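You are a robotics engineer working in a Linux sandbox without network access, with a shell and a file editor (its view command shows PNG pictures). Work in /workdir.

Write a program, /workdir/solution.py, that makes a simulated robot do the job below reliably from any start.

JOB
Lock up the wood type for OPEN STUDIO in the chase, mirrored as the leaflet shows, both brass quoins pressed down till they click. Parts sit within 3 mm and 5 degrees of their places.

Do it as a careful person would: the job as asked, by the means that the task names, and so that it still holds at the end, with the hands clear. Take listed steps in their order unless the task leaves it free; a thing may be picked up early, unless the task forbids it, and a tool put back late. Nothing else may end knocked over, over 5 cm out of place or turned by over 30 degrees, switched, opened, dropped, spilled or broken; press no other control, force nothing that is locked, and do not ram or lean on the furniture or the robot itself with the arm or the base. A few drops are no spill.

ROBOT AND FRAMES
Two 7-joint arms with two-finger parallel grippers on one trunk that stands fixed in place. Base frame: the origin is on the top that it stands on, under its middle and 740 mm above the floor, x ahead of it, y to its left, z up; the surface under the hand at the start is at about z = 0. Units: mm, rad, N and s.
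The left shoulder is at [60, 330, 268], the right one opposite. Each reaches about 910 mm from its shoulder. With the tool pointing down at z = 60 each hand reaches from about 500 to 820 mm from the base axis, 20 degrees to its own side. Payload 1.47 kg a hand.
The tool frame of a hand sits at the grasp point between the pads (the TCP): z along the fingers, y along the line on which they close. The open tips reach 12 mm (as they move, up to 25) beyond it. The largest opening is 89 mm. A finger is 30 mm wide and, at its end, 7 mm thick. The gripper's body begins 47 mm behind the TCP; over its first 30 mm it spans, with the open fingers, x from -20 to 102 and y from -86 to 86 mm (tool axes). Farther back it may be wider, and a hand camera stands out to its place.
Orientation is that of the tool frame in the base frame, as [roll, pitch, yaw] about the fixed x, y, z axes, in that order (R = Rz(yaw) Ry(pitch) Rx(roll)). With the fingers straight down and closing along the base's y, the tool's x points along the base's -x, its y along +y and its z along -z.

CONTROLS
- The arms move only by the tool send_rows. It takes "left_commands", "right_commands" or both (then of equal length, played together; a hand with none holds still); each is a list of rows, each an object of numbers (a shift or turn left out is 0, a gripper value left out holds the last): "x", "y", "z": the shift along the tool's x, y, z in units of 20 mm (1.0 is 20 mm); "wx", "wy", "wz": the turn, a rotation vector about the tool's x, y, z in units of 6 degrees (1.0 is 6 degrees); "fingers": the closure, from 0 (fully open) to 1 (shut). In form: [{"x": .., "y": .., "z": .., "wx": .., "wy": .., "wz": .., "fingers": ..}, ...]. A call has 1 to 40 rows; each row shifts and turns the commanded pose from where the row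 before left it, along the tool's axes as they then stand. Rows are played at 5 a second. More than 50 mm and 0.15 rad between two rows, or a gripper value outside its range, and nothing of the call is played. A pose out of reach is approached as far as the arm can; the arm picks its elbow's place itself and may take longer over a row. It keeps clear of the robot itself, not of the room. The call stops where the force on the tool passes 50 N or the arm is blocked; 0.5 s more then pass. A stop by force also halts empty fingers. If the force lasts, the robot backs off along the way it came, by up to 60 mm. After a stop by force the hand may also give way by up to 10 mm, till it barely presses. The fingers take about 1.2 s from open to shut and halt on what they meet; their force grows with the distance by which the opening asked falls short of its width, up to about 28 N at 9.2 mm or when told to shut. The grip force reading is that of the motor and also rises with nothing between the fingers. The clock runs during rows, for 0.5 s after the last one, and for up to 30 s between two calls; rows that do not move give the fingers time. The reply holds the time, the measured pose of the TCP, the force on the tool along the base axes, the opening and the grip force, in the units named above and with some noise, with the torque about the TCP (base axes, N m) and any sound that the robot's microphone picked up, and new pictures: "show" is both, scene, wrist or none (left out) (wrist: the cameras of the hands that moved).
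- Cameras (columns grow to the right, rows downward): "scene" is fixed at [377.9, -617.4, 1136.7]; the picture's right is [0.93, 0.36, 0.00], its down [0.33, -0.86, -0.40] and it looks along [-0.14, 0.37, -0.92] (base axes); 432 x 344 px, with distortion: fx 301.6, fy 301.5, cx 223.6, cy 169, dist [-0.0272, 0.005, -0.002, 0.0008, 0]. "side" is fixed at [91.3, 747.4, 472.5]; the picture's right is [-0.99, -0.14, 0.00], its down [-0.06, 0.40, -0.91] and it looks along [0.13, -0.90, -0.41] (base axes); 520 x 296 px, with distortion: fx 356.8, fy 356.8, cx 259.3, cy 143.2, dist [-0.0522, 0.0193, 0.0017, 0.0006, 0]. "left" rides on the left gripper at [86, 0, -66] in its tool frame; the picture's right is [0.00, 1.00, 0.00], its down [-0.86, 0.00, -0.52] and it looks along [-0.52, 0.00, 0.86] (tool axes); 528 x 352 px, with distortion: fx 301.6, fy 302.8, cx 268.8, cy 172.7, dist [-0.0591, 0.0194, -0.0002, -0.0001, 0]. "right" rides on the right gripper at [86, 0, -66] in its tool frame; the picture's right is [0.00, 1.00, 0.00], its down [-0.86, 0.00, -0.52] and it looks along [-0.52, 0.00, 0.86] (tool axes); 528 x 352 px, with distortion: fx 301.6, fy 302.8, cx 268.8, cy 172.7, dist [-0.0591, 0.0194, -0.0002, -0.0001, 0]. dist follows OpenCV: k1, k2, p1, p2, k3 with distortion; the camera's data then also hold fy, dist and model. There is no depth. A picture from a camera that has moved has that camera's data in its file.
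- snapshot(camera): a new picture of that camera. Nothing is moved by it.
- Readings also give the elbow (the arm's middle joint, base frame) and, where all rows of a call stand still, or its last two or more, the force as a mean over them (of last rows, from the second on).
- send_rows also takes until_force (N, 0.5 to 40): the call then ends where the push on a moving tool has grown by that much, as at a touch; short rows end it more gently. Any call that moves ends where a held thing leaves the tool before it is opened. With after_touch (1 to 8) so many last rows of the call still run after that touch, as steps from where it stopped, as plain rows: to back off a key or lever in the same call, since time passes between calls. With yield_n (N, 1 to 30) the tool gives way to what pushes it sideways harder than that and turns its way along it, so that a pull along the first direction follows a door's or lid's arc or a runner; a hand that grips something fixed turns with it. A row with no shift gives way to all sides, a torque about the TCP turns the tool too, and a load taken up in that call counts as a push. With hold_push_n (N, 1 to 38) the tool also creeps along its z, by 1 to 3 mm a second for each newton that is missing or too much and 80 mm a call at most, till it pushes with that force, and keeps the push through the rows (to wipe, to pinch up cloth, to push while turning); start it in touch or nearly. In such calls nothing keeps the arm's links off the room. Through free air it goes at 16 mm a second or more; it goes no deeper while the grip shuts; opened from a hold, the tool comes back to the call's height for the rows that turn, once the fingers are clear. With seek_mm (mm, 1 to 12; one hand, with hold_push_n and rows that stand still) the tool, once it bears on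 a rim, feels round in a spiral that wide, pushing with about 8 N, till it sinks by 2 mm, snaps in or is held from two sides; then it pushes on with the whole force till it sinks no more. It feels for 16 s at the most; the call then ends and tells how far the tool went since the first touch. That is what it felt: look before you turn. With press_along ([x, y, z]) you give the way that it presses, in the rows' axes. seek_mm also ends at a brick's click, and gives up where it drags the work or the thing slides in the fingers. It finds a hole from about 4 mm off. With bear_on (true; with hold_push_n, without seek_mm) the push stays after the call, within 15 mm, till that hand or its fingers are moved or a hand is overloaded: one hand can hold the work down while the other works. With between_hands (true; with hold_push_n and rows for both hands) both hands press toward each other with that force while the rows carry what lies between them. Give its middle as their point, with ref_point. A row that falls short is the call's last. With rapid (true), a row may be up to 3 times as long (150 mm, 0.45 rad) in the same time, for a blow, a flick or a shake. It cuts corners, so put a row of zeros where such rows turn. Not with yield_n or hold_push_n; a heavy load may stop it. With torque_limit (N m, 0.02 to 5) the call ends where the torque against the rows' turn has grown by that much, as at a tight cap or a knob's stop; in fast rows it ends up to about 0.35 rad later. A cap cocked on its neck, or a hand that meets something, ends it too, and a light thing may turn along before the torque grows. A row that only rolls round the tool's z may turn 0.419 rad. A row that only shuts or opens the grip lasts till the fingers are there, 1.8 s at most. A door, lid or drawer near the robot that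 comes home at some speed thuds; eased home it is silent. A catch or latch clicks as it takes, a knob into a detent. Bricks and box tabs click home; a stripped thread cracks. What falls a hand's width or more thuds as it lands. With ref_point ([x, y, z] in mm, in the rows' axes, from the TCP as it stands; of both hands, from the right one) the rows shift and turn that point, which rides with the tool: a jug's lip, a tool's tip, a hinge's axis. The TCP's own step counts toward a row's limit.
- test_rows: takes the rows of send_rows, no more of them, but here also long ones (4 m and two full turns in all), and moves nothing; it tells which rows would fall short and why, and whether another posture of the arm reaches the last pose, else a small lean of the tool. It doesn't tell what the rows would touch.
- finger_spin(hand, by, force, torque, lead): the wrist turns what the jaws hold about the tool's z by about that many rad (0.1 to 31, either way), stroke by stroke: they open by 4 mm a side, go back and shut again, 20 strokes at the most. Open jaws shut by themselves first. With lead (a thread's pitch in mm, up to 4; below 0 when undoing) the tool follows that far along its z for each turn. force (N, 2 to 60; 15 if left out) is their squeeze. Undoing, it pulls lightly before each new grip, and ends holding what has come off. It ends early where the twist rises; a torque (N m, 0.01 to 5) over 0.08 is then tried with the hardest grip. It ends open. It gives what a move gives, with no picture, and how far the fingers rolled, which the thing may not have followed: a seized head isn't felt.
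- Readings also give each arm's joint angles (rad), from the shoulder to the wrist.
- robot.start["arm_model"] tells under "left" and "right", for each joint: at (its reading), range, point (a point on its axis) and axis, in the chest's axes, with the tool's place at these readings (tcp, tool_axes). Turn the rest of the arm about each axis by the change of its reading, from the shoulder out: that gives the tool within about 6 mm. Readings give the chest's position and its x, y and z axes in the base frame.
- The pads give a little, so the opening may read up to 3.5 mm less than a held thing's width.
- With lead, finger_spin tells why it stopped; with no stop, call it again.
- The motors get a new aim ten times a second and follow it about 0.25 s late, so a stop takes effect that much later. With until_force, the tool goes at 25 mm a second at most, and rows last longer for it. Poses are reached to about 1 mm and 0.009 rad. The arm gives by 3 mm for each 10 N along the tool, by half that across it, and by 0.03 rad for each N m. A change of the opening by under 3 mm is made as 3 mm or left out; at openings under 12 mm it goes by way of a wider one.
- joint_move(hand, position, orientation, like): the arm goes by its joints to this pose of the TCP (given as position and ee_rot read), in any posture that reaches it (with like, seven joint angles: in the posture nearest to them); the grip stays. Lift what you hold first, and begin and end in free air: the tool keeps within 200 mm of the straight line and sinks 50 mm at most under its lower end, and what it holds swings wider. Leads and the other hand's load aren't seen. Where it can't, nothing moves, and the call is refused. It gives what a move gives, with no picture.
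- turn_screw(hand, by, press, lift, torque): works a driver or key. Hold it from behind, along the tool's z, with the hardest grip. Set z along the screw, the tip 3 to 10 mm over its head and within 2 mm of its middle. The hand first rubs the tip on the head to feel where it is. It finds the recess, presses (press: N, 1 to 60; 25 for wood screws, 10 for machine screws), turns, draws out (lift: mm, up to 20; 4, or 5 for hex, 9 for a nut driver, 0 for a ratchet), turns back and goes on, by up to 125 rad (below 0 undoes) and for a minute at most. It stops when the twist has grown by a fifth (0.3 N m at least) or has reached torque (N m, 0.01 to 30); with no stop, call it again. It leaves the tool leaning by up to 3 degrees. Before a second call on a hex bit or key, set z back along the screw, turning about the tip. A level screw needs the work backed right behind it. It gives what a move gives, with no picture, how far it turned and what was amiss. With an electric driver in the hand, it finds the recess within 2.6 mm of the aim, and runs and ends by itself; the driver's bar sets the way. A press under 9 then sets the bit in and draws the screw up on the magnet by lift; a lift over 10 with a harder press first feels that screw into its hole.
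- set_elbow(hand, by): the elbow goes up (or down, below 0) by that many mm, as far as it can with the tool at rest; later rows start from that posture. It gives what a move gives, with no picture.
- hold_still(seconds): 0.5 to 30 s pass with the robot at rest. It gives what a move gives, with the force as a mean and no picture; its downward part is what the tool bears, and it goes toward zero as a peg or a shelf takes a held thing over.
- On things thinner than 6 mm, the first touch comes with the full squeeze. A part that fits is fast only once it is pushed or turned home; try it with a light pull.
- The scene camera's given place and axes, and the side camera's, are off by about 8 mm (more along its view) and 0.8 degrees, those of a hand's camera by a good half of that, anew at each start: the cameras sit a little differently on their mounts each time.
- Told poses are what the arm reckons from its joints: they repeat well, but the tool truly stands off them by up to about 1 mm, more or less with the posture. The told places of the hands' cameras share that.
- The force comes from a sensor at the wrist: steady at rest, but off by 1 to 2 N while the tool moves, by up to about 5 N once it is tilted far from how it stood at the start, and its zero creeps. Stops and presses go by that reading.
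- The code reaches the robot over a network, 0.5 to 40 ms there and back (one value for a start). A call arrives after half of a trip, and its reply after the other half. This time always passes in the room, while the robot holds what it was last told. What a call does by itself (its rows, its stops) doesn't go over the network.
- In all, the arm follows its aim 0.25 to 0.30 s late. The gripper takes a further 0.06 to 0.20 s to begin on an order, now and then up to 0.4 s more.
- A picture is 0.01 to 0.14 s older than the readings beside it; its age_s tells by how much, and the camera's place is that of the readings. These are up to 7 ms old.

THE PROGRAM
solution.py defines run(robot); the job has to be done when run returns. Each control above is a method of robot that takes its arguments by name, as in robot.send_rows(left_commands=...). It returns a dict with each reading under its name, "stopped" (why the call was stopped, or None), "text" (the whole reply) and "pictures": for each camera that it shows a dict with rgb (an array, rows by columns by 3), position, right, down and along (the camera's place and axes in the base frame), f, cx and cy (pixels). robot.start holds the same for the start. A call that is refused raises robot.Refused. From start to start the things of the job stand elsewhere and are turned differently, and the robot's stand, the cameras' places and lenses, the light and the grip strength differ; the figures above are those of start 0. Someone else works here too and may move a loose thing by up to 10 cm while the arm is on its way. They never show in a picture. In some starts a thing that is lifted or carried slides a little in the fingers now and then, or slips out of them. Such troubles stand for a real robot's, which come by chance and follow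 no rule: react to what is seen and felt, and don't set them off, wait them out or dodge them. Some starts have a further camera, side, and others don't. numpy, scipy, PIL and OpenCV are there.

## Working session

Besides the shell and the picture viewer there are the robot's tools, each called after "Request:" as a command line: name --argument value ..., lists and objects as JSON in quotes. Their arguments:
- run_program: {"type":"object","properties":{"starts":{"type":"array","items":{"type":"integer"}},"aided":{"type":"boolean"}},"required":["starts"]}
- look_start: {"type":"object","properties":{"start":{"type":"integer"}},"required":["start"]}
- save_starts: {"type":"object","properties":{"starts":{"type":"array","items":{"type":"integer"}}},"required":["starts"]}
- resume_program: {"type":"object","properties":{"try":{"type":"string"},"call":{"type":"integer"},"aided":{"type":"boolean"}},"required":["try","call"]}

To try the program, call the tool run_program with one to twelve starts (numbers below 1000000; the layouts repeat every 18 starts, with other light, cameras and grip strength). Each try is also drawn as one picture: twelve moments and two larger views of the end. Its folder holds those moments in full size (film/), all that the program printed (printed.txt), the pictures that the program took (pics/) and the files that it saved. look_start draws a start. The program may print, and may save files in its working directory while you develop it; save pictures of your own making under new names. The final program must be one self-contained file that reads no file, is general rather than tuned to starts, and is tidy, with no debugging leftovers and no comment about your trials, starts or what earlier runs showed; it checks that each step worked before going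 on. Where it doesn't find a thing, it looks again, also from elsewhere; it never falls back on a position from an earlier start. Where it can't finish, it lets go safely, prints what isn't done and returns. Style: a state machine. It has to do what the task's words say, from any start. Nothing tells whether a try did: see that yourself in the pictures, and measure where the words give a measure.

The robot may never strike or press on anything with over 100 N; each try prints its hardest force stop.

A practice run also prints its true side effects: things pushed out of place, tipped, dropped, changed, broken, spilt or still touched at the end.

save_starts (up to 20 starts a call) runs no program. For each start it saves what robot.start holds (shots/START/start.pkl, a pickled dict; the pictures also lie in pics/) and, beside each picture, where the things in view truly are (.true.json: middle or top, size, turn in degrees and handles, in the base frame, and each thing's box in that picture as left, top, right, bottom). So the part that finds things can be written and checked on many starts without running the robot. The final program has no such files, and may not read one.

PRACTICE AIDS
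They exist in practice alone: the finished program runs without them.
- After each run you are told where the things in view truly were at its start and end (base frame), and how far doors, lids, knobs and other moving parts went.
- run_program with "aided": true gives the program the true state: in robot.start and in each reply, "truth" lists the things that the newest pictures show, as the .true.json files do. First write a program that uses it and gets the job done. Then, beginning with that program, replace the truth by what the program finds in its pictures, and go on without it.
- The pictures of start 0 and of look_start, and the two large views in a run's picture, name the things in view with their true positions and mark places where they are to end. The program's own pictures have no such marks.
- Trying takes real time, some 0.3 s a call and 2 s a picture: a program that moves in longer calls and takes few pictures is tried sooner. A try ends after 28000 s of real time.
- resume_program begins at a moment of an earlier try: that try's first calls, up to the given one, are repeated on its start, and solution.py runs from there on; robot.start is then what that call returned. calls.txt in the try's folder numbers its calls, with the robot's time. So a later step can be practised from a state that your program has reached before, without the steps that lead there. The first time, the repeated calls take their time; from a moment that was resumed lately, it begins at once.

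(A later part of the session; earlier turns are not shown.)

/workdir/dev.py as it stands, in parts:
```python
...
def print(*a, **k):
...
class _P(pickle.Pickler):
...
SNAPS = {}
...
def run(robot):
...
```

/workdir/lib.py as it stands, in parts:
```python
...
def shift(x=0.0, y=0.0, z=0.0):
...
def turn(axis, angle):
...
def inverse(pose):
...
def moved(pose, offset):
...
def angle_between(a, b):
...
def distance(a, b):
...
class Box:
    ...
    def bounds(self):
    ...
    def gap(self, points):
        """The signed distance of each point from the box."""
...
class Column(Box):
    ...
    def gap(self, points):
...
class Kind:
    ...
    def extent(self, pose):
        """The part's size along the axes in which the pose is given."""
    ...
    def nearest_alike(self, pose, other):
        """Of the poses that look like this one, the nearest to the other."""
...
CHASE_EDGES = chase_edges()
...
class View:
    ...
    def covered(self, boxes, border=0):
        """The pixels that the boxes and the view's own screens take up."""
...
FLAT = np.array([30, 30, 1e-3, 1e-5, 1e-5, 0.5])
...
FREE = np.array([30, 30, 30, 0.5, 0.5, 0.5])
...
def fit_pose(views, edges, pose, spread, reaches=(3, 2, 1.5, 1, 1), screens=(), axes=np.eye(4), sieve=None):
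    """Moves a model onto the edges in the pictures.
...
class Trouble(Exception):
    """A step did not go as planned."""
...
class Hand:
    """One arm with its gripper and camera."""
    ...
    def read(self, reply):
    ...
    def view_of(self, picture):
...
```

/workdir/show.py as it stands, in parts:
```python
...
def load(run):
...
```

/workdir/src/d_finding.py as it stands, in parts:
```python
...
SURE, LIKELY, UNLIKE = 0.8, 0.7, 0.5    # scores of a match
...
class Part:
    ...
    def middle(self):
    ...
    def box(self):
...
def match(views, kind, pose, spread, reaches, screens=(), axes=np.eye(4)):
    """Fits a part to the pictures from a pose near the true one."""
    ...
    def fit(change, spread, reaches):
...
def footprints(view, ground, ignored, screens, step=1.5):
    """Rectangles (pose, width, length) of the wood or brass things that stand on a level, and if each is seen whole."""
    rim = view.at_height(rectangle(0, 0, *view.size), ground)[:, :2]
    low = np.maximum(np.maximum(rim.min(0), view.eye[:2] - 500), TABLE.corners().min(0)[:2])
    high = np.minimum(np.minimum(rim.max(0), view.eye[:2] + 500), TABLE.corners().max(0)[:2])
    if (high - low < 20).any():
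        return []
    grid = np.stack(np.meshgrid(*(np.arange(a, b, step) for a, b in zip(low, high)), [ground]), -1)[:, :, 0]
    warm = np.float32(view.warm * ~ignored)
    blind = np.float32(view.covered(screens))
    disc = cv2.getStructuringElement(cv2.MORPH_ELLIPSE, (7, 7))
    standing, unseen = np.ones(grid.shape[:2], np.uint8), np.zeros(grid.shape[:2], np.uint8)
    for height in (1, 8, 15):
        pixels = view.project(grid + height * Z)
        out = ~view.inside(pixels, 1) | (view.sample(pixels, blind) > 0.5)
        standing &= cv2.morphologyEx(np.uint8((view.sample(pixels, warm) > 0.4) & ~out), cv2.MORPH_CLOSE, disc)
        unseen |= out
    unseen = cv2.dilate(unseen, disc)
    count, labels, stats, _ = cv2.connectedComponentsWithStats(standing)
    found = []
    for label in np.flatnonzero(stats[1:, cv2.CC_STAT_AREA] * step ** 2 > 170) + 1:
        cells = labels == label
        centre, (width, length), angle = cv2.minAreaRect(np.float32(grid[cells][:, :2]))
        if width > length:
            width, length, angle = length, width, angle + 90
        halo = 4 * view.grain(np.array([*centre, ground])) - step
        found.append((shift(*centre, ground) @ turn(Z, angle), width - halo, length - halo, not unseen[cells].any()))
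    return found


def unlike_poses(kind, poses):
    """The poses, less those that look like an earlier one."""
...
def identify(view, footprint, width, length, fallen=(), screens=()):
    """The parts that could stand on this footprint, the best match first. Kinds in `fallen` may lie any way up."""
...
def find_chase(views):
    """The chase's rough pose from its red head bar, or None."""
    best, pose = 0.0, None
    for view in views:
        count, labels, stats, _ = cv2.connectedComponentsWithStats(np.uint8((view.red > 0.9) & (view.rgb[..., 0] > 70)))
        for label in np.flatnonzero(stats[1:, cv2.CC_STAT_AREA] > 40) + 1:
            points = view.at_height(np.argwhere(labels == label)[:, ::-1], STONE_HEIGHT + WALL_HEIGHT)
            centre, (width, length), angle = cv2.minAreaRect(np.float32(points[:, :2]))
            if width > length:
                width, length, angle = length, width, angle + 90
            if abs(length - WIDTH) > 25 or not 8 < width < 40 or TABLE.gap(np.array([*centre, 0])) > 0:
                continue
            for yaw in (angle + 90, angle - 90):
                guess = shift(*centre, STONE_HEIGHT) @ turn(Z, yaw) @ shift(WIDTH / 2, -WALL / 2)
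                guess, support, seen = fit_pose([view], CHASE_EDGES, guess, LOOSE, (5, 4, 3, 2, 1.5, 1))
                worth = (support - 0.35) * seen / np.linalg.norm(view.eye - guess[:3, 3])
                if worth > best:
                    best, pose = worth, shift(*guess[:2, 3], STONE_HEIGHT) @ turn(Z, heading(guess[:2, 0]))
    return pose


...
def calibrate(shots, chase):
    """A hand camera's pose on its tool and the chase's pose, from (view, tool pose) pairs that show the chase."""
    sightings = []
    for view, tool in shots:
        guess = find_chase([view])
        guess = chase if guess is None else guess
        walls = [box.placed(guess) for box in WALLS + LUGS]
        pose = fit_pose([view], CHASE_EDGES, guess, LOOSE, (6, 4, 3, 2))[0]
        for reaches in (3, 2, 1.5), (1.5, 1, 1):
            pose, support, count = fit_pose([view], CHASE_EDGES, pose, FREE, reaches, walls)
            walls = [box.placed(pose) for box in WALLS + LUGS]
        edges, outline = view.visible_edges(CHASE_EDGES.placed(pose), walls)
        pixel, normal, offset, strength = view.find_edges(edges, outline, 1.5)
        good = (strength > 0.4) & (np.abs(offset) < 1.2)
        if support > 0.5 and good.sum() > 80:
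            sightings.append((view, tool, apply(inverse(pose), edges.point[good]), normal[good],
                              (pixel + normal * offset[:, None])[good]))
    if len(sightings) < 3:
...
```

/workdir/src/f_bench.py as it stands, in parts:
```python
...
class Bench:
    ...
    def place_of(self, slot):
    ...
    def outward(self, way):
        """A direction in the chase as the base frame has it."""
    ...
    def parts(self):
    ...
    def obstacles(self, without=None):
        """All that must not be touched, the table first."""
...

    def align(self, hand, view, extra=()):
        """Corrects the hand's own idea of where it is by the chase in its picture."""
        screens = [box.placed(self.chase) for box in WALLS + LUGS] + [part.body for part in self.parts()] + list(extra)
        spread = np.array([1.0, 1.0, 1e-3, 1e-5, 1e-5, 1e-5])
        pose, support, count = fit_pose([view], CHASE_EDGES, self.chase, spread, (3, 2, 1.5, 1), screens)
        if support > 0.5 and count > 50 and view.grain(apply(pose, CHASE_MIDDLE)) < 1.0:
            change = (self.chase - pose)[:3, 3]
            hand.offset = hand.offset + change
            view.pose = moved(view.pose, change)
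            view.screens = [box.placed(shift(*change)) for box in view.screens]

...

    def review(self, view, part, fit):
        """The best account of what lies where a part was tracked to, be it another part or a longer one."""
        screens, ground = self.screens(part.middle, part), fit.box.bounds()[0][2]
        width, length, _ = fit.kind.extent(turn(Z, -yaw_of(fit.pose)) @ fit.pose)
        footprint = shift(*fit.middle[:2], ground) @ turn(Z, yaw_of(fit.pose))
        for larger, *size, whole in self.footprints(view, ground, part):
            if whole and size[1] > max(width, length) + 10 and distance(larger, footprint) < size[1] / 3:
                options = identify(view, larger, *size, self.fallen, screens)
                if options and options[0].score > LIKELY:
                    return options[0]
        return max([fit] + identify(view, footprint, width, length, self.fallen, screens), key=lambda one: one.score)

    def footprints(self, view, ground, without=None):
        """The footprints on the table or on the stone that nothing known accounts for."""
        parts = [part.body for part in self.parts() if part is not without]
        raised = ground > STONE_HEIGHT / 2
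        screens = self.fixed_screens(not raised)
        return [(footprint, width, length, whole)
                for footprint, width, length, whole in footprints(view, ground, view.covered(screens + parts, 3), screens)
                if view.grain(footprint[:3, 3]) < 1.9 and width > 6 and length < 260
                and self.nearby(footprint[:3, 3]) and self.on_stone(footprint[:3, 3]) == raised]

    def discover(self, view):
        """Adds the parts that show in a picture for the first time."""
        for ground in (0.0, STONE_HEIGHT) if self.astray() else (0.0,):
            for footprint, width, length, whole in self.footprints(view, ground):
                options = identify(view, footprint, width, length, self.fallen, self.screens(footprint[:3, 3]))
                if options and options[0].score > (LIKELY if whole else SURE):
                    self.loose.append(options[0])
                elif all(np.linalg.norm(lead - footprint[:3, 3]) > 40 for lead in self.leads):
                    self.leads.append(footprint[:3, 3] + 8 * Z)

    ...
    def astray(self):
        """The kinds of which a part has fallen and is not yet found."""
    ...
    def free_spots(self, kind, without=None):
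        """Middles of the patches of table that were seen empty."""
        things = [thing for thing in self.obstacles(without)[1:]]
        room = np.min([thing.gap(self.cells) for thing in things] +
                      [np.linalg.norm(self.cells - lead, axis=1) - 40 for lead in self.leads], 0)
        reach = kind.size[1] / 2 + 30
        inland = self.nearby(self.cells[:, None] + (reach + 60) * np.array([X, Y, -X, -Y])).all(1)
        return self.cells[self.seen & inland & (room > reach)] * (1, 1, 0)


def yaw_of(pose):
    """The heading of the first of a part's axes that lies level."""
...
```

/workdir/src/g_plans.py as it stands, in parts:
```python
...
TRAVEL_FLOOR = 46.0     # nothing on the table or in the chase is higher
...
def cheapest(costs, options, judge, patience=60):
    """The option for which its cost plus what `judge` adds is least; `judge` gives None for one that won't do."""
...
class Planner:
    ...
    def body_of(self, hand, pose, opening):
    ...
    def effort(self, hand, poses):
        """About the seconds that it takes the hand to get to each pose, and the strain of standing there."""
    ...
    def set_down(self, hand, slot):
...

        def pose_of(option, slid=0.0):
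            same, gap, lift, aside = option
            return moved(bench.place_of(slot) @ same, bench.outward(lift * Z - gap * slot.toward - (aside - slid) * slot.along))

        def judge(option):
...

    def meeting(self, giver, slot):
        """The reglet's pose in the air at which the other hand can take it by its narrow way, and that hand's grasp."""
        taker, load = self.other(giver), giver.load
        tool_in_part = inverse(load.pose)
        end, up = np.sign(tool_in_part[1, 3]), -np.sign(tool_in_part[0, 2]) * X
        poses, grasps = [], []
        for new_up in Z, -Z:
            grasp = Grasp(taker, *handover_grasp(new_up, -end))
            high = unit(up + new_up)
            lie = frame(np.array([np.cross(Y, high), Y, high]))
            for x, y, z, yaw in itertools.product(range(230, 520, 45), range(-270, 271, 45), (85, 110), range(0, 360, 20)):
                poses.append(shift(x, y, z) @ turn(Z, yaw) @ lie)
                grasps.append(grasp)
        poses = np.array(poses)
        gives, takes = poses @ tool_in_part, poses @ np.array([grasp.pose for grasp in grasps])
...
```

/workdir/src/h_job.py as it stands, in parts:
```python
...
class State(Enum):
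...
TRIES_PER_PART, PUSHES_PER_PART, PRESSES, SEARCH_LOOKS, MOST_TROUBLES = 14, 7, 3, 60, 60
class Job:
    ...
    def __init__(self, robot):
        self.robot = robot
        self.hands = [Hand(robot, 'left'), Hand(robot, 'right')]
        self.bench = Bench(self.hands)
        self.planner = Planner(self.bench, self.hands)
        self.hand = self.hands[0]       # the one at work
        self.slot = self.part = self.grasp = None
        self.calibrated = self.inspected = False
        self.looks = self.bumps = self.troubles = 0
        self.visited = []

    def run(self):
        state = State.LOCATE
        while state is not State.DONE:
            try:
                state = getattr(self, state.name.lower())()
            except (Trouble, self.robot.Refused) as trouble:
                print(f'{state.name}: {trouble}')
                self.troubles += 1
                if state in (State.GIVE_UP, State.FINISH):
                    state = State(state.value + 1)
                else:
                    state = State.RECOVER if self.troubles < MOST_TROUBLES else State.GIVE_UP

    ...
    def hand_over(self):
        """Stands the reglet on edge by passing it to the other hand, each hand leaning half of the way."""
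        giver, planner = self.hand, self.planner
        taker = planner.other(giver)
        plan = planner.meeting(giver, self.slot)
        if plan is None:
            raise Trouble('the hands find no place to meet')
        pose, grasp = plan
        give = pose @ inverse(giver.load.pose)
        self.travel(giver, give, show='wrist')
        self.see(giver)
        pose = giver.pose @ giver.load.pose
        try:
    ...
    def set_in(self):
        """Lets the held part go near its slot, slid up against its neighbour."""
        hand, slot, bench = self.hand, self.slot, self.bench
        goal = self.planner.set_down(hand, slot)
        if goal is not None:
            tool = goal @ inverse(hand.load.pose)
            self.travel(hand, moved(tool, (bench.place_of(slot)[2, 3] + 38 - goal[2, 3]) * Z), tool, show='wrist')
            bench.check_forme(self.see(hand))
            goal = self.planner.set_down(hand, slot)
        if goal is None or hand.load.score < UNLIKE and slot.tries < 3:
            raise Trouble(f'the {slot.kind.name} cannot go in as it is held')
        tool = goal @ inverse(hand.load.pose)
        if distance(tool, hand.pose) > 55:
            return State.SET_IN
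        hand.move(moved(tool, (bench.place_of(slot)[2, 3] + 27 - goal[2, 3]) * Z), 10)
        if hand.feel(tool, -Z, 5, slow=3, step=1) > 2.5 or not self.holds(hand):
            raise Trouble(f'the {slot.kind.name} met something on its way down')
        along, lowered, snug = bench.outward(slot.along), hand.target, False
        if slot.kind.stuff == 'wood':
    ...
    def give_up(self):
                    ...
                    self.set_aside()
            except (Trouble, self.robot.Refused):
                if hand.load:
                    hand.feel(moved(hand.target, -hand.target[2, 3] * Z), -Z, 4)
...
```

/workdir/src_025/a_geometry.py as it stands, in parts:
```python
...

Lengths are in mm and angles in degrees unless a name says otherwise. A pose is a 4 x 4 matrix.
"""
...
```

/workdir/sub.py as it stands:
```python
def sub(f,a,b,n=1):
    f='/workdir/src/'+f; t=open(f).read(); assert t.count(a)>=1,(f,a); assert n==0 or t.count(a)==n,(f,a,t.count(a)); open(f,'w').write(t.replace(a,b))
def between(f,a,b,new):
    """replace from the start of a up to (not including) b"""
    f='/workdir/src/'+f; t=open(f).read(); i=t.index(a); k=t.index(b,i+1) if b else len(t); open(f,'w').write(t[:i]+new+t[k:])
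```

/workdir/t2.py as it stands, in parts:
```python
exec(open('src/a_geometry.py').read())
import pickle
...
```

```bash
cd /workdir && python3 -c "
from sub import sub
sub('f_bench.py','(-7, (40, 25))','(-10, (40, 25))')" && ./build.sh && (OMP_NUM_THREADS=1 python3 t38.py 25:36 25:37 25:38 25:39@456 25:39@259 25:39@375 25:41 25:44 > /tmp/a.txt 2>&1 & OMP_NUM_THREADS=1 python3 t38.py 25:47 25:48 25:51 25:52 25:53 24:45 24:46 > /tmp/b.txt 2>&1; wait); cat /tmp/a.txt /tmp/b.txt | cut -c1-130; for s in 36 37 38 41 44 47 48 51 52 53; do grep -A2 "rummaged" runs/025_start$s/out.txt | grep found | sed "s/^/$s/" | cut -c1-90; done
```

```text
25:36 277 reglet [343.   22.1  19.4] [-0.01, -0.14, -0.99] 0.90 11s grasp ('right', 12, False)
25:36 496 long bar [ 320.4 -189.8   36.5] [-0.03, 0.11, 0.99] 0.76 11s grasp ('right', 18, True)
25:37 70 O [ 406.3 -239.5   16.3] [0.03, 0.07, 1.0] 0.23 7s grasp None
25:37 371 U [ 389.  -130.3   56.4] [0.96, 0.28, -0.06] 0.35 10s grasp ('left', 50, True)
25:37 628 long quoin [314.6 -69.8  46.9] [-0.03, -0.0, 1.0] 0.84 7s grasp ('left', 15, False)
25:38 196 E [335.9 -25.9  46.1] [0.0, -0.0, 1.0] 0.88 9s grasp ('right', 50, False)
25:38 238 N [449.7 176.2  24.4] [-0.36, 0.36, 0.86] 0.80 7s grasp ('left', 50, False)
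25:38 625 long bar [312.   27.7  51.7] [0.01, 0.01, 1.0] 0.77 10s grasp ('right', 18, False)
25:38 708 short bar [350.5 164.1  38.4] [-0.42, -0.15, -0.9] 0.80 7s grasp ('left', 18, True)
25:38 834 short quoin [337.4  90.5  53.3] [0.01, -0.01, 1.0] 0.87 6s grasp ('left', 15, False)
25:39 456 I [ 320.5 -188.4   40.4] [0.78, -0.63, -0.0] 0.80 6s grasp ('left', 23, True)
25:39 259 reglet [ 339.6 -114.2   34.3] [-0.99, 0.11, 0.03] 0.88 11s grasp ('right', 18, False)
25:39 375 U [ 321.2 -251.8   48.4] [-0.43, 0.44, 0.79] 0.84 9s grasp ('right', 50, True)
25:41 160 E [370.7  43.9  41.6] [0.12, 0.41, 0.9] 0.88 9s grasp ('right', 50, False)
25:41 274 reglet [352.2  46.5  40.1] [0.0, 0.15, 0.99] 0.91 11s grasp ('right', 12, False)
25:44 341 U [ 316.9 -257.4   51.5] [-0.05, 0.21, 0.98] 0.90 9s grasp ('left', 50, False)
25:44 535 long bar [ 320.  -204.4   36.2] [-0.99, -0.1, 0.08] 0.78 11s grasp ('right', 18, True)
25:44 599 short bar [327.9 -89.4  37.6] [0.01, -0.16, 0.99] 0.85 8s grasp ('left', 18, False)
25:47 309 reglet [ 362.  -102.5   35.9] [-0.99, -0.12, 0.08] 0.86 11s grasp ('right', 18, False)
25:47 366 S [ 288.7 -205.1   46. ] [0.0, 0.01, 1.0] 0.86 7s grasp ('right', 50, False)
25:47 586 long bar [ 309.7 -306.    34.3] [0.0, -0.35, 0.94] 0.81 10s grasp ('right', 18, False)
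25:48 178 N [408.5 233.7  46.1] [0.0, -0.0, 1.0] 0.87 8s grasp ('left', 50, False)
25:48 261 reglet [369.9  85.2  33.6] [-0.99, 0.1, 0.0] 0.89 12s grasp ('right', 18, False)
25:48 457 O [370.7  92.7  47.4] [-0.86, 0.01, -0.51] 0.31 8s grasp ('right', 50, True)
25:48 512 O [373.1  93.7  62.4] [-0.92, -0.04, -0.4] 0.18 7s grasp ('left', 50, True)
25:48 580 O [367.1  88.3  59.8] [0.94, 0.34, 0.0] 0.31 7s grasp ('right', 50, True)
25:48 691 O [347.3 177.4  36.4] [-0.47, 0.0, -0.88] 0.73 6s grasp ('left', 30, True)
25:48 916 long quoin [305.3 193.8  31.5] [-0.01, -0.03, -1.0] 0.85 6s grasp ('left', 15, True)
25:51 185 star [499.1  63.2  19.9] [-0.17, 0.99, -0.0] 0.19 6s grasp ('right', 22, True)
25:51 275 S [461.4 -83.2  37. ] [-0.25, -0.97, 0.02] 0.20 7s grasp ('right', 28, True)
25:52 54 star [536.7  16.   37. ] [0.24, -0.67, -0.7] 0.27 6s grasp ('right', 50, True)
25:52 376 U [306.8  57.4  14.9] [-1.0, 0.0, 0.01] 0.49 9s grasp ('left', 50, True)
25:53 284 S [ 345.4 -170.3   45.9] [0.01, -0.0, 1.0] 0.88 7s grasp ('right', 50, False)
25:53 448 D [312.  -41.7  41.3] [0.05, -0.4, 0.92] 0.88 9s grasp ('right', 50, False)
25:53 513 I [344.5 -63.2  55.1] [0.01, 0.0, 1.0] 0.90 6s grasp ('right', 50, False)
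25:53 581 long bar [ 313. -109.   36.] [-0.0, 0.1, 1.0] 0.78 11s grasp ('right', 18, True)
25:53 688 long quoin [307.9 -54.5  43.2] [-0.57, 0.01, -0.82] 0.91 7s grasp ('left', 56, True)
24:45 400 I [320.8  -3.8  46.4] [-0.1, -0.73, 0.68] 0.84 6s grasp ('right', 13, True)
24:45 488 long bar [ 401.7 -150.8   17.4] [-0.08, 0.13, 0.99] 0.78 11s grasp ('right', 18, False)
24:45 629 short quoin [435.4 -33.1  53.9] [0.03, 0.0, 1.0] 0.85 6s grasp ('right', 15, False)
24:46 141 E [ 420.4 -152.5   12.2] [0.02, 0.02, -1.0] 0.65 8s grasp ('right', 50, True)
24:46 295 reglet [370.9  92.9  35.5] [-0.99, -0.12, 0.03] 0.89 11s grasp ('right', 18, False)
24:46 349 S [361.  -50.2  41.4] [-0.02, 0.42, 0.91] 0.87 7s grasp ('right', 50, False)
24:46 511 O [313.   96.7  43.6] [0.93, 0.36, 0.07] 0.82 7s grasp ('right', 50, True)
24:46 585 long bar [311.7 -17.2  36.2] [0.08, 0.11, 0.99] 0.79 11s grasp ('left', 18, True)
36  found reglet[343.1  22.1  19.4] up[-0.01, -0.14, -0.99]:0.90
36  found long bar[ 320.4 -189.7   36.5] up[0.03, -0.11, 0.99]:0.76
37  found O[ 405.8 -235.4   15. ] up[-1.0, -0.0, 0.0]:0.84
37  found O[ 326.3 -244.2   15. ] up[-1.0, 0.0, -0.0]:0.84
37  found long quoin[379.9 -87.1  47.4] up[0.82, 0.2, -0.53]:0.62
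38  found E[335.9 -25.9  46.1] up[0.0, -0.0, 1.0]:0.88
38  found N[449.7 176.2  24.4] up[0.36, -0.36, 0.86]:0.80
38  found long bar[312.   27.7  51.7] up[-0.01, 0.01, -1.0]:0.77
38  found short bar[350.5 164.1  38.4] up[-0.42, -0.15, -0.9]:0.80
38  found short quoin[337.4  90.5  53.4] up[0.01, -0.02, 1.0]:0.87
41  found E[370.7  43.9  41.6] up[0.12, 0.41, 0.9]:0.89
41  found long quoin[352.1 -43.7  11. ] up[-0.0, -0.0, 1.0]:0.86 reglet[352.2  46.5  40.2]
44  found U[ 316.9 -257.4   51.5] up[-0.05, 0.21, 0.98]:0.90
44  found long bar[ 320.  -204.5   36.3] up[0.08, 0.1, -0.99]:0.78
44  found short bar[327.8 -89.4  37.5] up[-0.0, 0.16, 0.99]:0.85
47  found reglet[ 362.  -102.5   35.9] up[0.99, -0.12, -0.08]:0.86
47  found S[ 288.7 -205.1   46. ] up[0.0, 0.01, 1.0]:0.86
47  found long bar[ 309.7 -306.    34.3] up[0.0, -0.35, 0.94]:0.81
48  found N[408.5 233.7  46.1] up[-0.0, 0.0, 1.0]:0.87
48  found S[ 221.4 -193.6   11.5] up[-0.0, 0.0, 1.0]:0.86 reglet[369.9  85.2  33.6] up[0.9
48  found N[347.5 178.3  31.5] up[-0.0, 0.0, -1.0]:0.77
48  found N[347.3 178.1  31.5] up[-0.0, 0.0, -1.0]:0.76
48  found N[346.5 178.5  31.5] up[-0.0, 0.0, -1.0]:0.73
48  found O[347.3 177.4  36.4] up[-0.47, 0.0, -0.88]:0.73
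48  found long quoin[305.3 193.8  31.7] up[0.01, 0.03, -1.0]:0.85
51  found star[362.5 -50.5  37.6] up[0.49, 0.13, 0.86]:0.84
51  found long quoin[573.4 -63.7   7.7] up[-1.0, -0.0, -0.0]:0.77
52  found star[405.  182.1  31.5] up[0.0, 0.0, 1.0]:0.89
52  found E[306.   52.5  11.5] up[0.0, 0.0, 1.0]:0.70
53  found S[ 345.4 -170.3   45.9] up[0.01, -0.0, 1.0]:0.89
53  found D[312.  -41.7  41.3] up[0.05, -0.4, 0.92]:0.88
53  found I[344.5 -63.2  55.1] up[0.01, 0.0, 1.0]:0.90
53  found long bar[ 314.4 -109.2   36.7] up[-0.98, 0.09, -0.18]:0.78
53  found long quoin[307.9 -54.5  43.2] up[-0.57, 0.01, -0.82]:0.91
```

```bash
cd /workdir && cat > ed.py <<'E'
from sub import sub, between
between('f_bench.py', '    def review(self, view, part, fit):', '    def footprints(self', '''    def review(self, view, part, fit):
        """The best account of what lies where a part was tracked to, be it another part or a longer one."""
        screens, ground = self.screens(part.middle, part), fit.box.bounds()[0][2]
        fallen = {*self.astray(), part.kind} & self.fallen
        width, length, _ = fit.kind.extent(turn(Z, -yaw_of(fit.pose)) @ fit.pose)
        footprint = shift(*fit.middle[:2], ground) @ turn(Z, yaw_of(fit.pose))
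        for larger, *size, whole in self.footprints(view, ground, part):
            if whole and size[1] > max(width, length) + 10 and distance(larger, footprint) < size[1] / 3:
                options = identify(view, larger, *size, fallen, screens)
                if options and options[0].score > LIKELY:
                    return options[0]
        return max([fit] + identify(view, footprint, width, length, fallen, screens), key=lambda one: one.score)

''')
sub('f_bench.py', 'identify(view, footprint, width, length, self.fallen, self.screens(footprint[:3, 3]))', 'identify(view, footprint, width, length, self.astray(), self.screens(footprint[:3, 3]))')
sub('f_bench.py', 'def align(self, hand, view, extra=()):', 'def align(self, hand, view):')
sub('f_bench.py', ' for part in self.parts()] + list(extra)\n', ' for part in self.parts()]\n')
sub('f_bench.py', '''        things = [thing for thing in self.obstacles(without)[1:]]
        room = np.min([thing.gap(self.cells) for thing in things] +
''', '''        room = np.min([thing.gap(self.cells) for thing in self.obstacles(without)[1:]] +
''')
E
python3 ed.py && awk 'length>120{print FILENAME":"FNR": "$0}' src/*.py
```

```text
src/d_finding.py:202:         if all(distance(pose, other) > 2 or angle_between(kind.nearest_alike(pose, other), other) > 3 for other in kept):
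src/d_finding.py:215:         options += [match([view], kind, footprint @ shift(z=kind.extent(lie)[2] / 2) @ lie, FLAT, (reach, 2, 1.2), screens)
src/e_arm.py:155:         turns = Rotation.from_euler('z', (bearing + mixed[:, 0])[:, None], degrees=True) * Rotation.from_rotvec(mixed[:, 1:])
src/f_bench.py:62:         self.cells = np.stack(np.meshgrid(np.arange(low[0] + 20, high[0], 30), np.arange(low[1] + 20, high[1], 30), [10]),
src/f_bench.py:189:                 for footprint, width, length, whole in footprints(view, ground, view.covered(screens + parts, 3), screens)
src/g_plans.py:139:         extra = self.body_of(other, other.pose, other.width) + [Box.between((-900, -1500, 0), (1500, 1500, TRAVEL_FLOOR))]
src/g_plans.py:281:         lies = [shift(z=load.kind.extent(rest)[2] / 2) @ turn(Z, yaw) @ rest for rest in rests for yaw in range(0, 360, 20)]
src/g_plans.py:316:             return moved(bench.place_of(slot) @ same, bench.outward(lift * Z - gap * slot.toward - (aside - slid) * slot.along))
src/g_plans.py:329:         costs = self.effort(hand, tools) + [0.1 * gap + 0.5 * lift + 0.3 * abs(aside - asides[0]) for _, gap, lift, aside in options]
src/g_plans.py:379:             for x, y, z, yaw in itertools.product(range(230, 520, 45), range(-270, 271, 45), (85, 110), range(0, 360, 20)):
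src/h_job.py:170:         views_at_start = [Hand(self.robot, hand.name).view_of(self.robot.start['pictures'][hand.name]) for hand in self.hands]
```

```bash
cd /workdir && cat > ed.py <<'E'
from sub import sub, between
sub('d_finding.py', '''        if all(distance(pose, other) > 2 or angle_between(kind.nearest_alike(pose, other), other) > 3 for other in kept):
''', '''        if all(distance(pose, other) > 2 or angle_between(kind.nearest_alike(pose, other), other) > 3
               for other in kept):
''')
sub('d_finding.py', '''        options += [match([view], kind, footprint @ shift(z=kind.extent(lie)[2] / 2) @ lie, FLAT, (reach, 2, 1.2), screens)
                    for lie in unlike_poses(kind, lies)]
''', '''        poses = [footprint @ shift(z=kind.extent(lie)[2] / 2) @ lie for lie in unlike_poses(kind, lies)]
        options += [match([view], kind, pose, FLAT, (reach, 2, 1.2), screens) for pose in poses]
''')
sub('e_arm.py', '''        turns = Rotation.from_euler('z', (bearing + mixed[:, 0])[:, None], degrees=True) * Rotation.from_rotvec(mixed[:, 1:])
''', '''        yaws = Rotation.from_euler('z', (bearing + mixed[:, 0])[:, None], degrees=True)
        turns = yaws * Rotation.from_rotvec(mixed[:, 1:])
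''')
sub('f_bench.py', '''        self.cells = np.stack(np.meshgrid(np.arange(low[0] + 20, high[0], 30), np.arange(low[1] + 20, high[1], 30), [10]),
                              -1).reshape(-1, 3)
''', '''        ticks = [np.arange(low[axis] + 20, high[axis], 30) for axis in (0, 1)]
        self.cells = np.stack(np.meshgrid(*ticks, [10]), -1).reshape(-1, 3)
''')
sub('f_bench.py', '''        return [(footprint, width, length, whole)
                for footprint, width, length, whole in footprints(view, ground, view.covered(screens + parts, 3), screens)
''', '''        found = footprints(view, ground, view.covered(screens + parts, 3), screens)
        return [(footprint, width, length, whole) for footprint, width, length, whole in found
''')
sub('g_plans.py', '''        extra = self.body_of(other, other.pose, other.width) + [Box.between((-900, -1500, 0), (1500, 1500, TRAVEL_FLOOR))]
''', '''        floor = Box.between((-900, -1500, 0), (1500, 1500, TRAVEL_FLOOR))
        extra = self.body_of(other, other.pose, other.width) + [floor]
''')
sub('g_plans.py', '''        lies = [shift(z=load.kind.extent(rest)[2] / 2) @ turn(Z, yaw) @ rest for rest in rests for yaw in range(0, 360, 20)]
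''', '''        lies = [shift(z=load.kind.extent(rest)[2] / 2) @ turn(Z, yaw) @ rest
                for rest in rests for yaw in range(0, 360, 20)]
''')
sub('g_plans.py', '''        def pose_of(option, slid=0.0):
            same, gap, lift, aside = option
            return moved(bench.place_of(slot) @ same, bench.outward(lift * Z - gap * slot.toward - (aside - slid) * slot.along))
''', '''        def pose_of(option):
            same, gap, lift, aside = option
            return moved(bench.place_of(slot) @ same, bench.outward(lift * Z - gap * slot.toward - aside * slot.along))
''')
sub('g_plans.py', '''        costs = self.effort(hand, tools) + [0.1 * gap + 0.5 * lift + 0.3 * abs(aside - asides[0]) for _, gap, lift, aside in options]
        best = cheapest(costs, options, judge, 200)
''', '''        costs = [0.1 * gap + 0.5 * lift + 0.3 * abs(aside - asides[0]) for _, gap, lift, aside in options]
        best = cheapest(self.effort(hand, tools) + costs, options, judge, 200)
''')
sub('g_plans.py', '''            for x, y, z, yaw in itertools.product(range(230, 520, 45), range(-270, 271, 45), (85, 110), range(0, 360, 20)):
                poses.append(shift(x, y, z) @ turn(Z, yaw) @ lie)
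''', '''            for place, yaw in itertools.product(places, range(0, 360, 20)):
                poses.append(shift(*place) @ turn(Z, yaw) @ lie)
''')
sub('g_plans.py', '''        poses, grasps = [], []
''', '''        places = list(itertools.product(range(230, 520, 45), range(-270, 271, 45), (85, 110)))
        poses, grasps = [], []
''')
sub('h_job.py', '''        views_at_start = [Hand(self.robot, hand.name).view_of(self.robot.start['pictures'][hand.name]) for hand in self.hands]
''', '''        pictures = self.robot.start['pictures']
        views_at_start = [Hand(self.robot, hand.name).view_of(pictures[hand.name]) for hand in self.hands]
''')
sub('h_job.py', '''        if goal is None or hand.load.score < UNLIKE and slot.tries < 3:
            raise Trouble(f'the {slot.kind.name} cannot go in as it is held')
        tool = goal @ inverse(hand.load.pose)
        if distance(tool, hand.pose) > 55:
            return State.SET_IN
''', '''        if goal is None or slot.tries > TRIES_PER_PART or (hand.load.score < UNLIKE and slot.tries < 3):
            raise Trouble(f'the {slot.kind.name} cannot go in as it is held')
        tool = goal @ inverse(hand.load.pose)
        if distance(tool, hand.pose) > 55:
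            slot.tries += 1
            return State.SET_IN
''')
sub('h_job.py', '''            except (Trouble, self.robot.Refused) as trouble:
                print(f'{state.name}: {trouble}')
''', '''            except self.setbacks as trouble:
                print(f'{state.name}: {trouble}')
''')
sub('h_job.py', '''            except (Trouble, self.robot.Refused):
''', '''            except self.setbacks:
''')
sub('h_job.py', '''        self.visited = []

''', '''        self.visited = []
        # A fit or a plan with nothing to go on fails with a ValueError or in OpenCV.
        self.setbacks = (Trouble, robot.Refused, ValueError, cv2.error)

''')
E
python3 ed.py && awk 'length>120{print FILENAME":"FNR": "$0}' src/*.py; ./build.sh; cat > lint.py <<'E'
import ast,re,collections
src=open('/workdir/lib.py').read(); t=ast.parse(src)
loads=collections.Counter(n.id for n in ast.walk(t) if isinstance(n,ast.Name) and isinstance(n.ctx,ast.Load))
attrs=collections.Counter(n.attr for n in ast.walk(t) if isinstance(n,ast.Attribute) and isinstance(n.ctx,ast.Load))
states={s.lower() for s in 'LOCATE CALIBRATE CHOOSE SEARCH RUMMAGE APPROACH PICK SET_ASIDE HAND_OVER SET_IN PUSH_HOME INSERT PRESS INSPECT RECOVER GIVE_UP FINISH'.split()}
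for n in t.body:
    names=[n.name] if isinstance(n,(ast.FunctionDef,ast.ClassDef)) else [x.id for tg in getattr(n,'targets',[]) for x in ast.walk(tg) if isinstance(x,ast.Name)] if isinstance(n,ast.Assign) else [(a.asname or a.name) for a in n.names] if isinstance(n,(ast.Import,ast.ImportFrom)) else []
    for x in names:
        if not loads[x]: print('unused global',x)
    if isinstance(n,ast.ClassDef):
        for m in n.body:
            if isinstance(m,ast.FunctionDef) and not attrs[m.name] and not m.name.startswith('__') and m.name not in states: print('unused method',n.name,m.name)
for f in ast.walk(t):
    if isinstance(f,ast.FunctionDef):
        used={n.id for n in ast.walk(f) if isinstance(n,ast.Name) and isinstance(n.ctx,ast.Load)}
        for x in {a.arg for a in f.args.args}|{n.id for n in ast.walk(f) if isinstance(n,ast.Name) and isinstance(n.ctx,ast.Store)}:
            if x not in used and x not in('_','self'): print('unused local',f.name,x)
for n in ast.walk(t):
    if isinstance(n,ast.Attribute) and isinstance(n.ctx,ast.Store) and not attrs[n.attr]: print('unused attr',n.attr)
import builtins
defined={n.id for n in ast.walk(t) if isinstance(n,ast.Name) and isinstance(n.ctx,ast.Store)}|{n.name for n in ast.walk(t) if isinstance(n,(ast.FunctionDef,ast.ClassDef))}|{a.arg for n in ast.walk(t) if isinstance(n,ast.arguments) for a in n.args+[n.vararg,n.kwarg] if a}|{(a.asname or a.name) for n in ast.walk(t) if isinstance(n,(ast.Import,ast.ImportFrom)) for a in n.names}|{n.name for n in ast.walk(t) if isinstance(n,ast.ExceptHandler)}
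print('undefined',[x for x in loads if x not in defined and not hasattr(builtins,x)])
E
python3 lint.py
```

```text
unused global run
unused local footprints count
unused local find_chase count
unused local calibrate count
unused local meeting slot
undefined []
```

```bash
cd /workdir && cat > ed.py <<'E'
from sub import sub, between
sub('g_plans.py','def meeting(self, giver, slot):','def meeting(self, giver):')
sub('h_job.py','planner.meeting(giver, self.slot)','planner.meeting(giver)')
sub('d_finding.py','count, labels, stats, _ = cv2.connectedComponentsWithStats(standing)','_, labels, stats, _ = cv2.connectedComponentsWithStats(standing)')
sub('d_finding.py','count, labels, stats, _ = cv2.connectedComponentsWithStats(np.uint8','_, labels, stats, _ = cv2.connectedComponentsWithStats(np.uint8')
sub('d_finding.py','pose, support, count = fit_pose([view], CHASE_EDGES, pose, FREE, reaches, walls)','pose, support, _ = fit_pose([view], CHASE_EDGES, pose, FREE, reaches, walls)')
sub('a_geometry.py','''Lengths are in mm''','''The robot finds the chase and calibrates its hand cameras on it. Then, in the leaflet's order, it finds
each part by fitting its shape to the pictures, stands it upright if need be, sets it down near its
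place, pushes it home with a fingertip and looks how it stands. The quoins go in last and are pressed
till they click. The state machine is the class Job at the end of the file.

Lengths are in mm''')
E
python3 ed.py && DROP=1 ./build.sh dev 0 && python3 lint.py
```

```text
unused global run
undefined []
```

Request:
run_program --starts '[37,49]' --aided true

```text
start 37: the program ran to its end; ended at 45 s after 24 calls; force stops 0; side effects: none; picture: runs/026_start37/film.png
truly, at the start (base frame, mm): star block middle [537.0, -133.0, 12.0], turned -48.0 degrees; letter o block middle [518.0, -318.0, 12.0], turned 98.0 degrees; letter p block middle [496.0, 323.0, 12.0], turned 177.0 degrees; letter e block middle [153.0, -497.0, 12.0], turned -65.0 degrees; letter n block middle [360.0, 313.0, 12.0], turned -71.0 degrees; star block middle [372.0, -474.0, 12.0], turned 109.0 degrees; letter s block middle [237.0, -309.0, 12.0], turned -13.0 degrees; letter t block middle [168.0, -10.0, 12.0], turned -71.0 degrees; letter u block middle [367.0, -285.0, 12.0], turned 149.0 degrees; letter d block middle [252.0, 282.0, 12.0], turned -53.0 degrees; letter i block middle [506.0, -233.0, 12.0], turned -49.0 degrees; letter o block middle [395.0, 378.0, 12.0], turned 65.0 degrees; thin reglet middle [247.0, 412.0, 6.0], turned -174.0 degrees; long spacing bar middle [440.0, -340.0, 9.0], turned -88.0 degrees; short spacing bar middle [494.0, 158.0, 9.0], turned -120.0 degrees; short quoin middle [224.0, -241.0, 8.0], turned -129.0 degrees
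truly, at the end (base frame, mm): star block middle [537.0, -133.0, 12.0], turned -48.0 degrees; letter o block middle [518.0, -318.0, 12.0], turned 98.0 degrees; letter p block middle [496.0, 323.0, 12.0], turned 177.0 degrees; letter e block middle [153.0, -497.0, 12.0], turned -65.0 degrees; letter n block middle [360.0, 313.0, 12.0], turned -71.0 degrees; star block middle [372.0, -474.0, 12.0], turned 109.0 degrees; letter s block middle [237.0, -309.0, 12.0], turned -13.0 degrees; letter t block middle [168.0, -10.0, 12.0], turned -71.0 degrees; letter u block middle [367.0, -285.0, 12.0], turned 149.0 degrees; letter d block middle [252.0, 282.0, 12.0], turned -53.0 degrees; letter i block middle [506.0, -233.0, 12.0], turned -49.0 degrees; letter o block middle [395.0, 378.0, 12.0], turned 65.0 degrees; thin reglet middle [247.0, 412.0, 6.0], turned -174.0 degrees; long spacing bar middle [440.0, -340.0, 9.0], turned -88.0 degrees; short spacing bar middle [494.0, 158.0, 9.0], turned -120.0 degrees; short quoin middle [224.0, -241.0, 8.0], turned -129.0 degrees
Traceback (most recent call last):
  File "solution.py", line 2520, in run
    try: JOB.run()
         ~~~~~~~^^
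  File "solution.py", line 1878, in run
    sta
END calls 24 pics 8 clock 45 wall 31 cpu 9 troubles 0

start 49: the program ran to its end; ended at 42 s after 22 calls; force stops 0; side effects: none; picture: runs/026_start49/film.png
truly, at the start (base frame, mm): star block middle [501.0, 123.0, 12.0], turned -180.0 degrees; letter o block middle [240.0, -309.0, 12.0], turned 117.0 degrees; letter p block middle [325.0, 371.0, 12.0], turned 158.0 degrees; letter e block middle [106.0, 95.0, 12.0], turned -89.0 degrees; letter n block middle [447.0, 376.0, 12.0], turned 120.0 degrees; star block middle [97.0, 3.0, 12.0], turned -157.0 degrees; letter s block middle [502.0, -166.0, 12.0], turned 144.0 degrees; letter t block middle [447.0, 313.0, 12.0], turned 69.0 degrees; letter u block middle [486.0, -18.0, 12.0], turned 50.0 degrees; letter d block middle [143.0, 505.0, 12.0], turned 172.0 degrees; letter i block middle [412.0, -220.0, 12.0], turned 128.0 degrees; letter o block middle [286.0, 508.0, 12.0], turned -68.0 degrees; thin reglet middle [462.0, 590.0, 6.0], turned -109.0 degrees; long spacing bar middle [377.0, -89.0, 9.0], turned -116.0 degrees; short spacing bar middle [486.0, 453.0, 9.0], turned -171.0 degrees; short quoin middle [133.0, -191.0, 8.0], turned -17.0 degrees
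truly, at the end (base frame, mm): star block middle [501.0, 123.0, 12.0], turned -180.0 degrees; letter o block middle [240.0, -309.0, 12.0], turned 117.0 degrees; letter p block middle [325.0, 371.0, 12.0], turned 158.0 degrees; letter e block middle [106.0, 95.0, 12.0], turned -89.0 degrees; letter n block middle [447.0, 376.0, 12.0], turned 120.0 degrees; star block middle [97.0, 3.0, 12.0], turned -157.0 degrees; letter s block middle [502.0, -166.0, 12.0], turned 144.0 degrees; letter t block middle [447.0, 313.0, 12.0], turned 69.0 degrees; letter u block middle [486.0, -18.0, 12.0], turned 50.0 degrees; letter d block middle [143.0, 505.0, 12.0], turned 172.0 degrees; letter i block middle [412.0, -220.0, 12.0], turned 128.0 degrees; letter o block middle [286.0, 508.0, 12.0], turned -68.0 degrees; thin reglet middle [462.0, 590.0, 6.0], turned -109.0 degrees; long spacing bar middle [377.0, -89.0, 9.0], turned -116.0 degrees; short spacing bar middle [486.0, 453.0, 9.0], turned -171.0 degrees; short quoin middle [133.0, -191.0, 8.0], turned -17.0 degrees
Traceback (most recent call last):
  File "solution.py", line 2520, in run
    try: JOB.run()
         ~~~~~~~^^
  File "solution.py", line 1878, in run
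    sta
END calls 22 pics 8 clock 42 wall 29 cpu 8 troubles 0
```

```bash
cd /workdir && tail -20 runs/026_start37/out.txt | cut -c1-200
```

```text
    #22 set_elbow right t=42.3 at [382.0, -71.4, 190.6] F [0.2, -0.1, 0.2] w 88.7   [-16. -14.  52. 132.  13.  57.  49.]
  chase [369.8 -71.8  20. ] -0.41 leaflet [588.  -97.7] 2.1
  mount [-7.2  0.4  0.4] [ 0.4 -0.1  0. ] offset [0. 0. 0.]
  mount [-1.8 -1.3 -4. ] [0.  0.  0.1] offset [-0.1 -1.8  0. ]
  loose O(519,-321):0.85 I(505,-236):0.82 star(536,-135):0.92 short bar(494,156):0.87 P(498,320):0.89 star(373,-474):0.95 long bar(438,-343):0.89 U(365,-287):0.84 T(168,-10):0.87 long quoin(162,118):0
  cpu 6.7
Traceback (most recent call last):
  File "solution.py", line 2520, in run
    try: JOB.run()
         ~~~~~~~^^
  File "solution.py", line 1878, in run
    state = getattr(self, state.name.lower())()
  File "solution.py", line 2449, in g
    if name == 'choose': snap(self)
                         ~~~~^^^^^^
  File "solution.py", line 2511, in snap
    f = io.BytesIO(); _P(f).dump(job); SNAPS[job.robot.n] = f.getvalue()
                      ~~~~~~~~~~^^^^^
_pickle.PicklingError: Can't pickle <class '<run_path>.Trouble'>: attribute lookup Trouble on <run_path> failed
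```

```bash
cd /workdir && python3 - <<'E'
t=open('dev.py').read()
t=t.replace("    f = io.BytesIO(); _P(f).dump(job); SNAPS[job.robot.n] = f.getvalue()\n","    sb, job.setbacks = job.setbacks, None\n    f = io.BytesIO(); _P(f).dump(job); SNAPS[job.robot.n] = f.getvalue()\n    job.setbacks = sb\n")
t=t.replace("    try: JOB.run()\n","    JOB.setbacks = (Trouble, robot.Refused)\n    try: JOB.run()\n")
open('dev.py','w').write(t)
E
DROP=1 ./build.sh dev 0
```

```text
(no output)
```

Request:
run_program --starts '[37,49]' --aided true

```text
start 37: the program ran to its end; ended at 1309 s after 726 calls; force stops 0; side effects: none; picture: runs/027_start37/film.png
truly, at the start (base frame, mm): star block middle [537.0, -133.0, 12.0], turned -48.0 degrees; letter o block middle [518.0, -318.0, 12.0], turned 98.0 degrees; letter p block middle [496.0, 323.0, 12.0], turned 177.0 degrees; letter e block middle [153.0, -497.0, 12.0], turned -65.0 degrees; letter n block middle [360.0, 313.0, 12.0], turned -71.0 degrees; star block middle [372.0, -474.0, 12.0], turned 109.0 degrees; letter s block middle [237.0, -309.0, 12.0], turned -13.0 degrees; letter t block middle [168.0, -10.0, 12.0], turned -71.0 degrees; letter u block middle [367.0, -285.0, 12.0], turned 149.0 degrees; letter d block middle [252.0, 282.0, 12.0], turned -53.0 degrees; letter i block middle [506.0, -233.0, 12.0], turned -49.0 degrees; letter o block middle [395.0, 378.0, 12.0], turned 65.0 degrees; thin reglet middle [247.0, 412.0, 6.0], turned -174.0 degrees; long spacing bar middle [440.0, -340.0, 9.0], turned -88.0 degrees; short spacing bar middle [494.0, 158.0, 9.0], turned -120.0 degrees; short quoin middle [224.0, -241.0, 8.0], turned -129.0 degrees
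truly, at the end (base frame, mm): star block middle [419.0, -156.0, 32.0], turned -90.0 degrees; letter o block middle [419.0, -130.0, 32.0], turned 90.0 degrees; letter p block middle [419.0, -101.0, 32.0], turned -90.0 degrees; letter e block middle [419.0, -75.0, 32.0], turned -90.0 degrees; letter n block middle [419.0, -47.0, 32.0], turned -90.0 degrees; star block middle [419.0, -20.0, 32.0], turned 90.0 degrees; letter s block middle [357.0, -152.0, 32.0], turned 90.0 degrees; letter t block middle [357.0, -125.0, 32.0], turned -90.0 degrees; letter u block middle [357.0, -97.0, 32.0], turned -90.0 degrees; letter d block middle [357.0, -67.0, 32.0], turned -90.0 degrees; letter i block middle [357.0, -46.0, 32.0], turned 90.0 degrees; letter o block middle [357.0, -24.0, 32.0], turned 90.0 degrees; thin reglet middle [388.0, -88.0, 29.0], turned 90.0 degrees; long spacing bar middle [322.0, -88.0, 29.0], turned -90.0 degrees; short spacing bar middle [387.0, 0.0, 29.0], turned 180.0 degrees; short quoin middle [388.0, 18.0, 31.0], turned -90.0 degrees
SET_IN: the right hand stopped on its way: INJECTED E
SET_IN: the right hand stopped on its way: INJECTED reglet
SET_IN: the left hand stopped on its way: INJECTED T
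PICK: the jaws did not close on the U
SET_IN: the right hand stopped on its way: INJECTED U
SET_IN: the right hand stopped on its way: INJECTED D
SET_IN: the right hand stopped on its way: INJECTED I
SET_IN: the right hand stopped on its way: INJECTED long bar
INSERT: the left hand stopped on its way: INJECTED long quoin
INSERT: the right hand stopped on its way: INJECTED short quoin
END calls 726 pics 113 clock 1309 wall 697 cpu 115 troubles 10

start 49: the program ran to its end; ended at 1905 s after 1084 calls; force stops 0; side effects: none; picture: runs/027_start49/film.png
truly, at the start (base frame, mm): star block middle [501.0, 123.0, 12.0], turned -180.0 degrees; letter o block middle [240.0, -309.0, 12.0], turned 117.0 degrees; letter p block middle [325.0, 371.0, 12.0], turned 158.0 degrees; letter e block middle [106.0, 95.0, 12.0], turned -89.0 degrees; letter n block middle [447.0, 376.0, 12.0], turned 120.0 degrees; star block middle [97.0, 3.0, 12.0], turned -157.0 degrees; letter s block middle [502.0, -166.0, 12.0], turned 144.0 degrees; letter t block middle [447.0, 313.0, 12.0], turned 69.0 degrees; letter u block middle [486.0, -18.0, 12.0], turned 50.0 degrees; letter d block middle [143.0, 505.0, 12.0], turned 172.0 degrees; letter i block middle [412.0, -220.0, 12.0], turned 128.0 degrees; letter o block middle [286.0, 508.0, 12.0], turned -68.0 degrees; thin reglet middle [462.0, 590.0, 6.0], turned -109.0 degrees; long spacing bar middle [377.0, -89.0, 9.0], turned -116.0 degrees; short spacing bar middle [486.0, 453.0, 9.0], turned -171.0 degrees; short quoin middle [133.0, -191.0, 8.0], turned -17.0 degrees
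truly, at the end (base frame, mm): star block middle [369.0, 44.0, 32.0], turned -90.0 degrees; letter o block middle [306.0, 176.0, 32.0], turned 90.0 degrees; letter p block middle [369.0, 99.0, 32.0], turned -90.0 degrees; letter e block middle [369.0, 125.0, 32.0], turned -90.0 degrees; letter n block middle [369.0, 153.0, 32.0], turned 90.0 degrees; star block middle [369.0, 180.0, 32.0], turned -90.0 degrees; letter s block middle [306.0, 48.0, 32.0], turned -90.0 degrees; letter t block middle [306.0, 75.0, 32.0], turned -90.0 degrees; letter u block middle [306.0, 103.0, 32.0], turned -90.0 degrees; letter d block middle [306.0, 133.0, 32.0], turned -90.0 degrees; letter i block middle [306.0, 154.0, 32.0], turned 90.0 degrees; letter o block middle [369.0, 70.0, 32.0], turned -90.0 degrees; thin reglet middle [337.0, 112.0, 29.0], turned 90.0 degrees; long spacing bar middle [272.0, 112.0, 29.0], turned -90.0 degrees; short spacing bar middle [350.0, 201.0, 37.0], turned -179.0 degrees; short quoin middle [441.0, -70.0, 11.0], turned 130.0 degrees
SET_IN: the right hand stopped on its way: INJECTED E
PICK: the fingers met something above the star
SET_ASIDE: the star met something on its way down
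SET_IN: the right hand stopped on its way: INJECTED reglet
PICK: the left hand could not rise: stopped in row 6 (left hand): the held thing left the tool; the commanded pose is now the measured one
SET_IN: the left hand stopped on its way: INJECTED T
SET_IN: the left hand stopped on its way: INJECTED D
SET_IN: the right hand stopped on its way: INJECTED O
SET_IN: the right hand stopped on its way: INJECTED long bar
SET_IN: the left hand stopped on its way: INJECTED short bar
PUSH_HOME: the finger met something behind the short bar
PUSH_HOME: the finger met something behind the short bar
PUSH_HOME: the finger met something behind the short bar
PUSH_HOME: the finger met something behind the short bar
END calls 1084 pics 146 clock 1905 wall 1050 cpu 146 troubles 21
```

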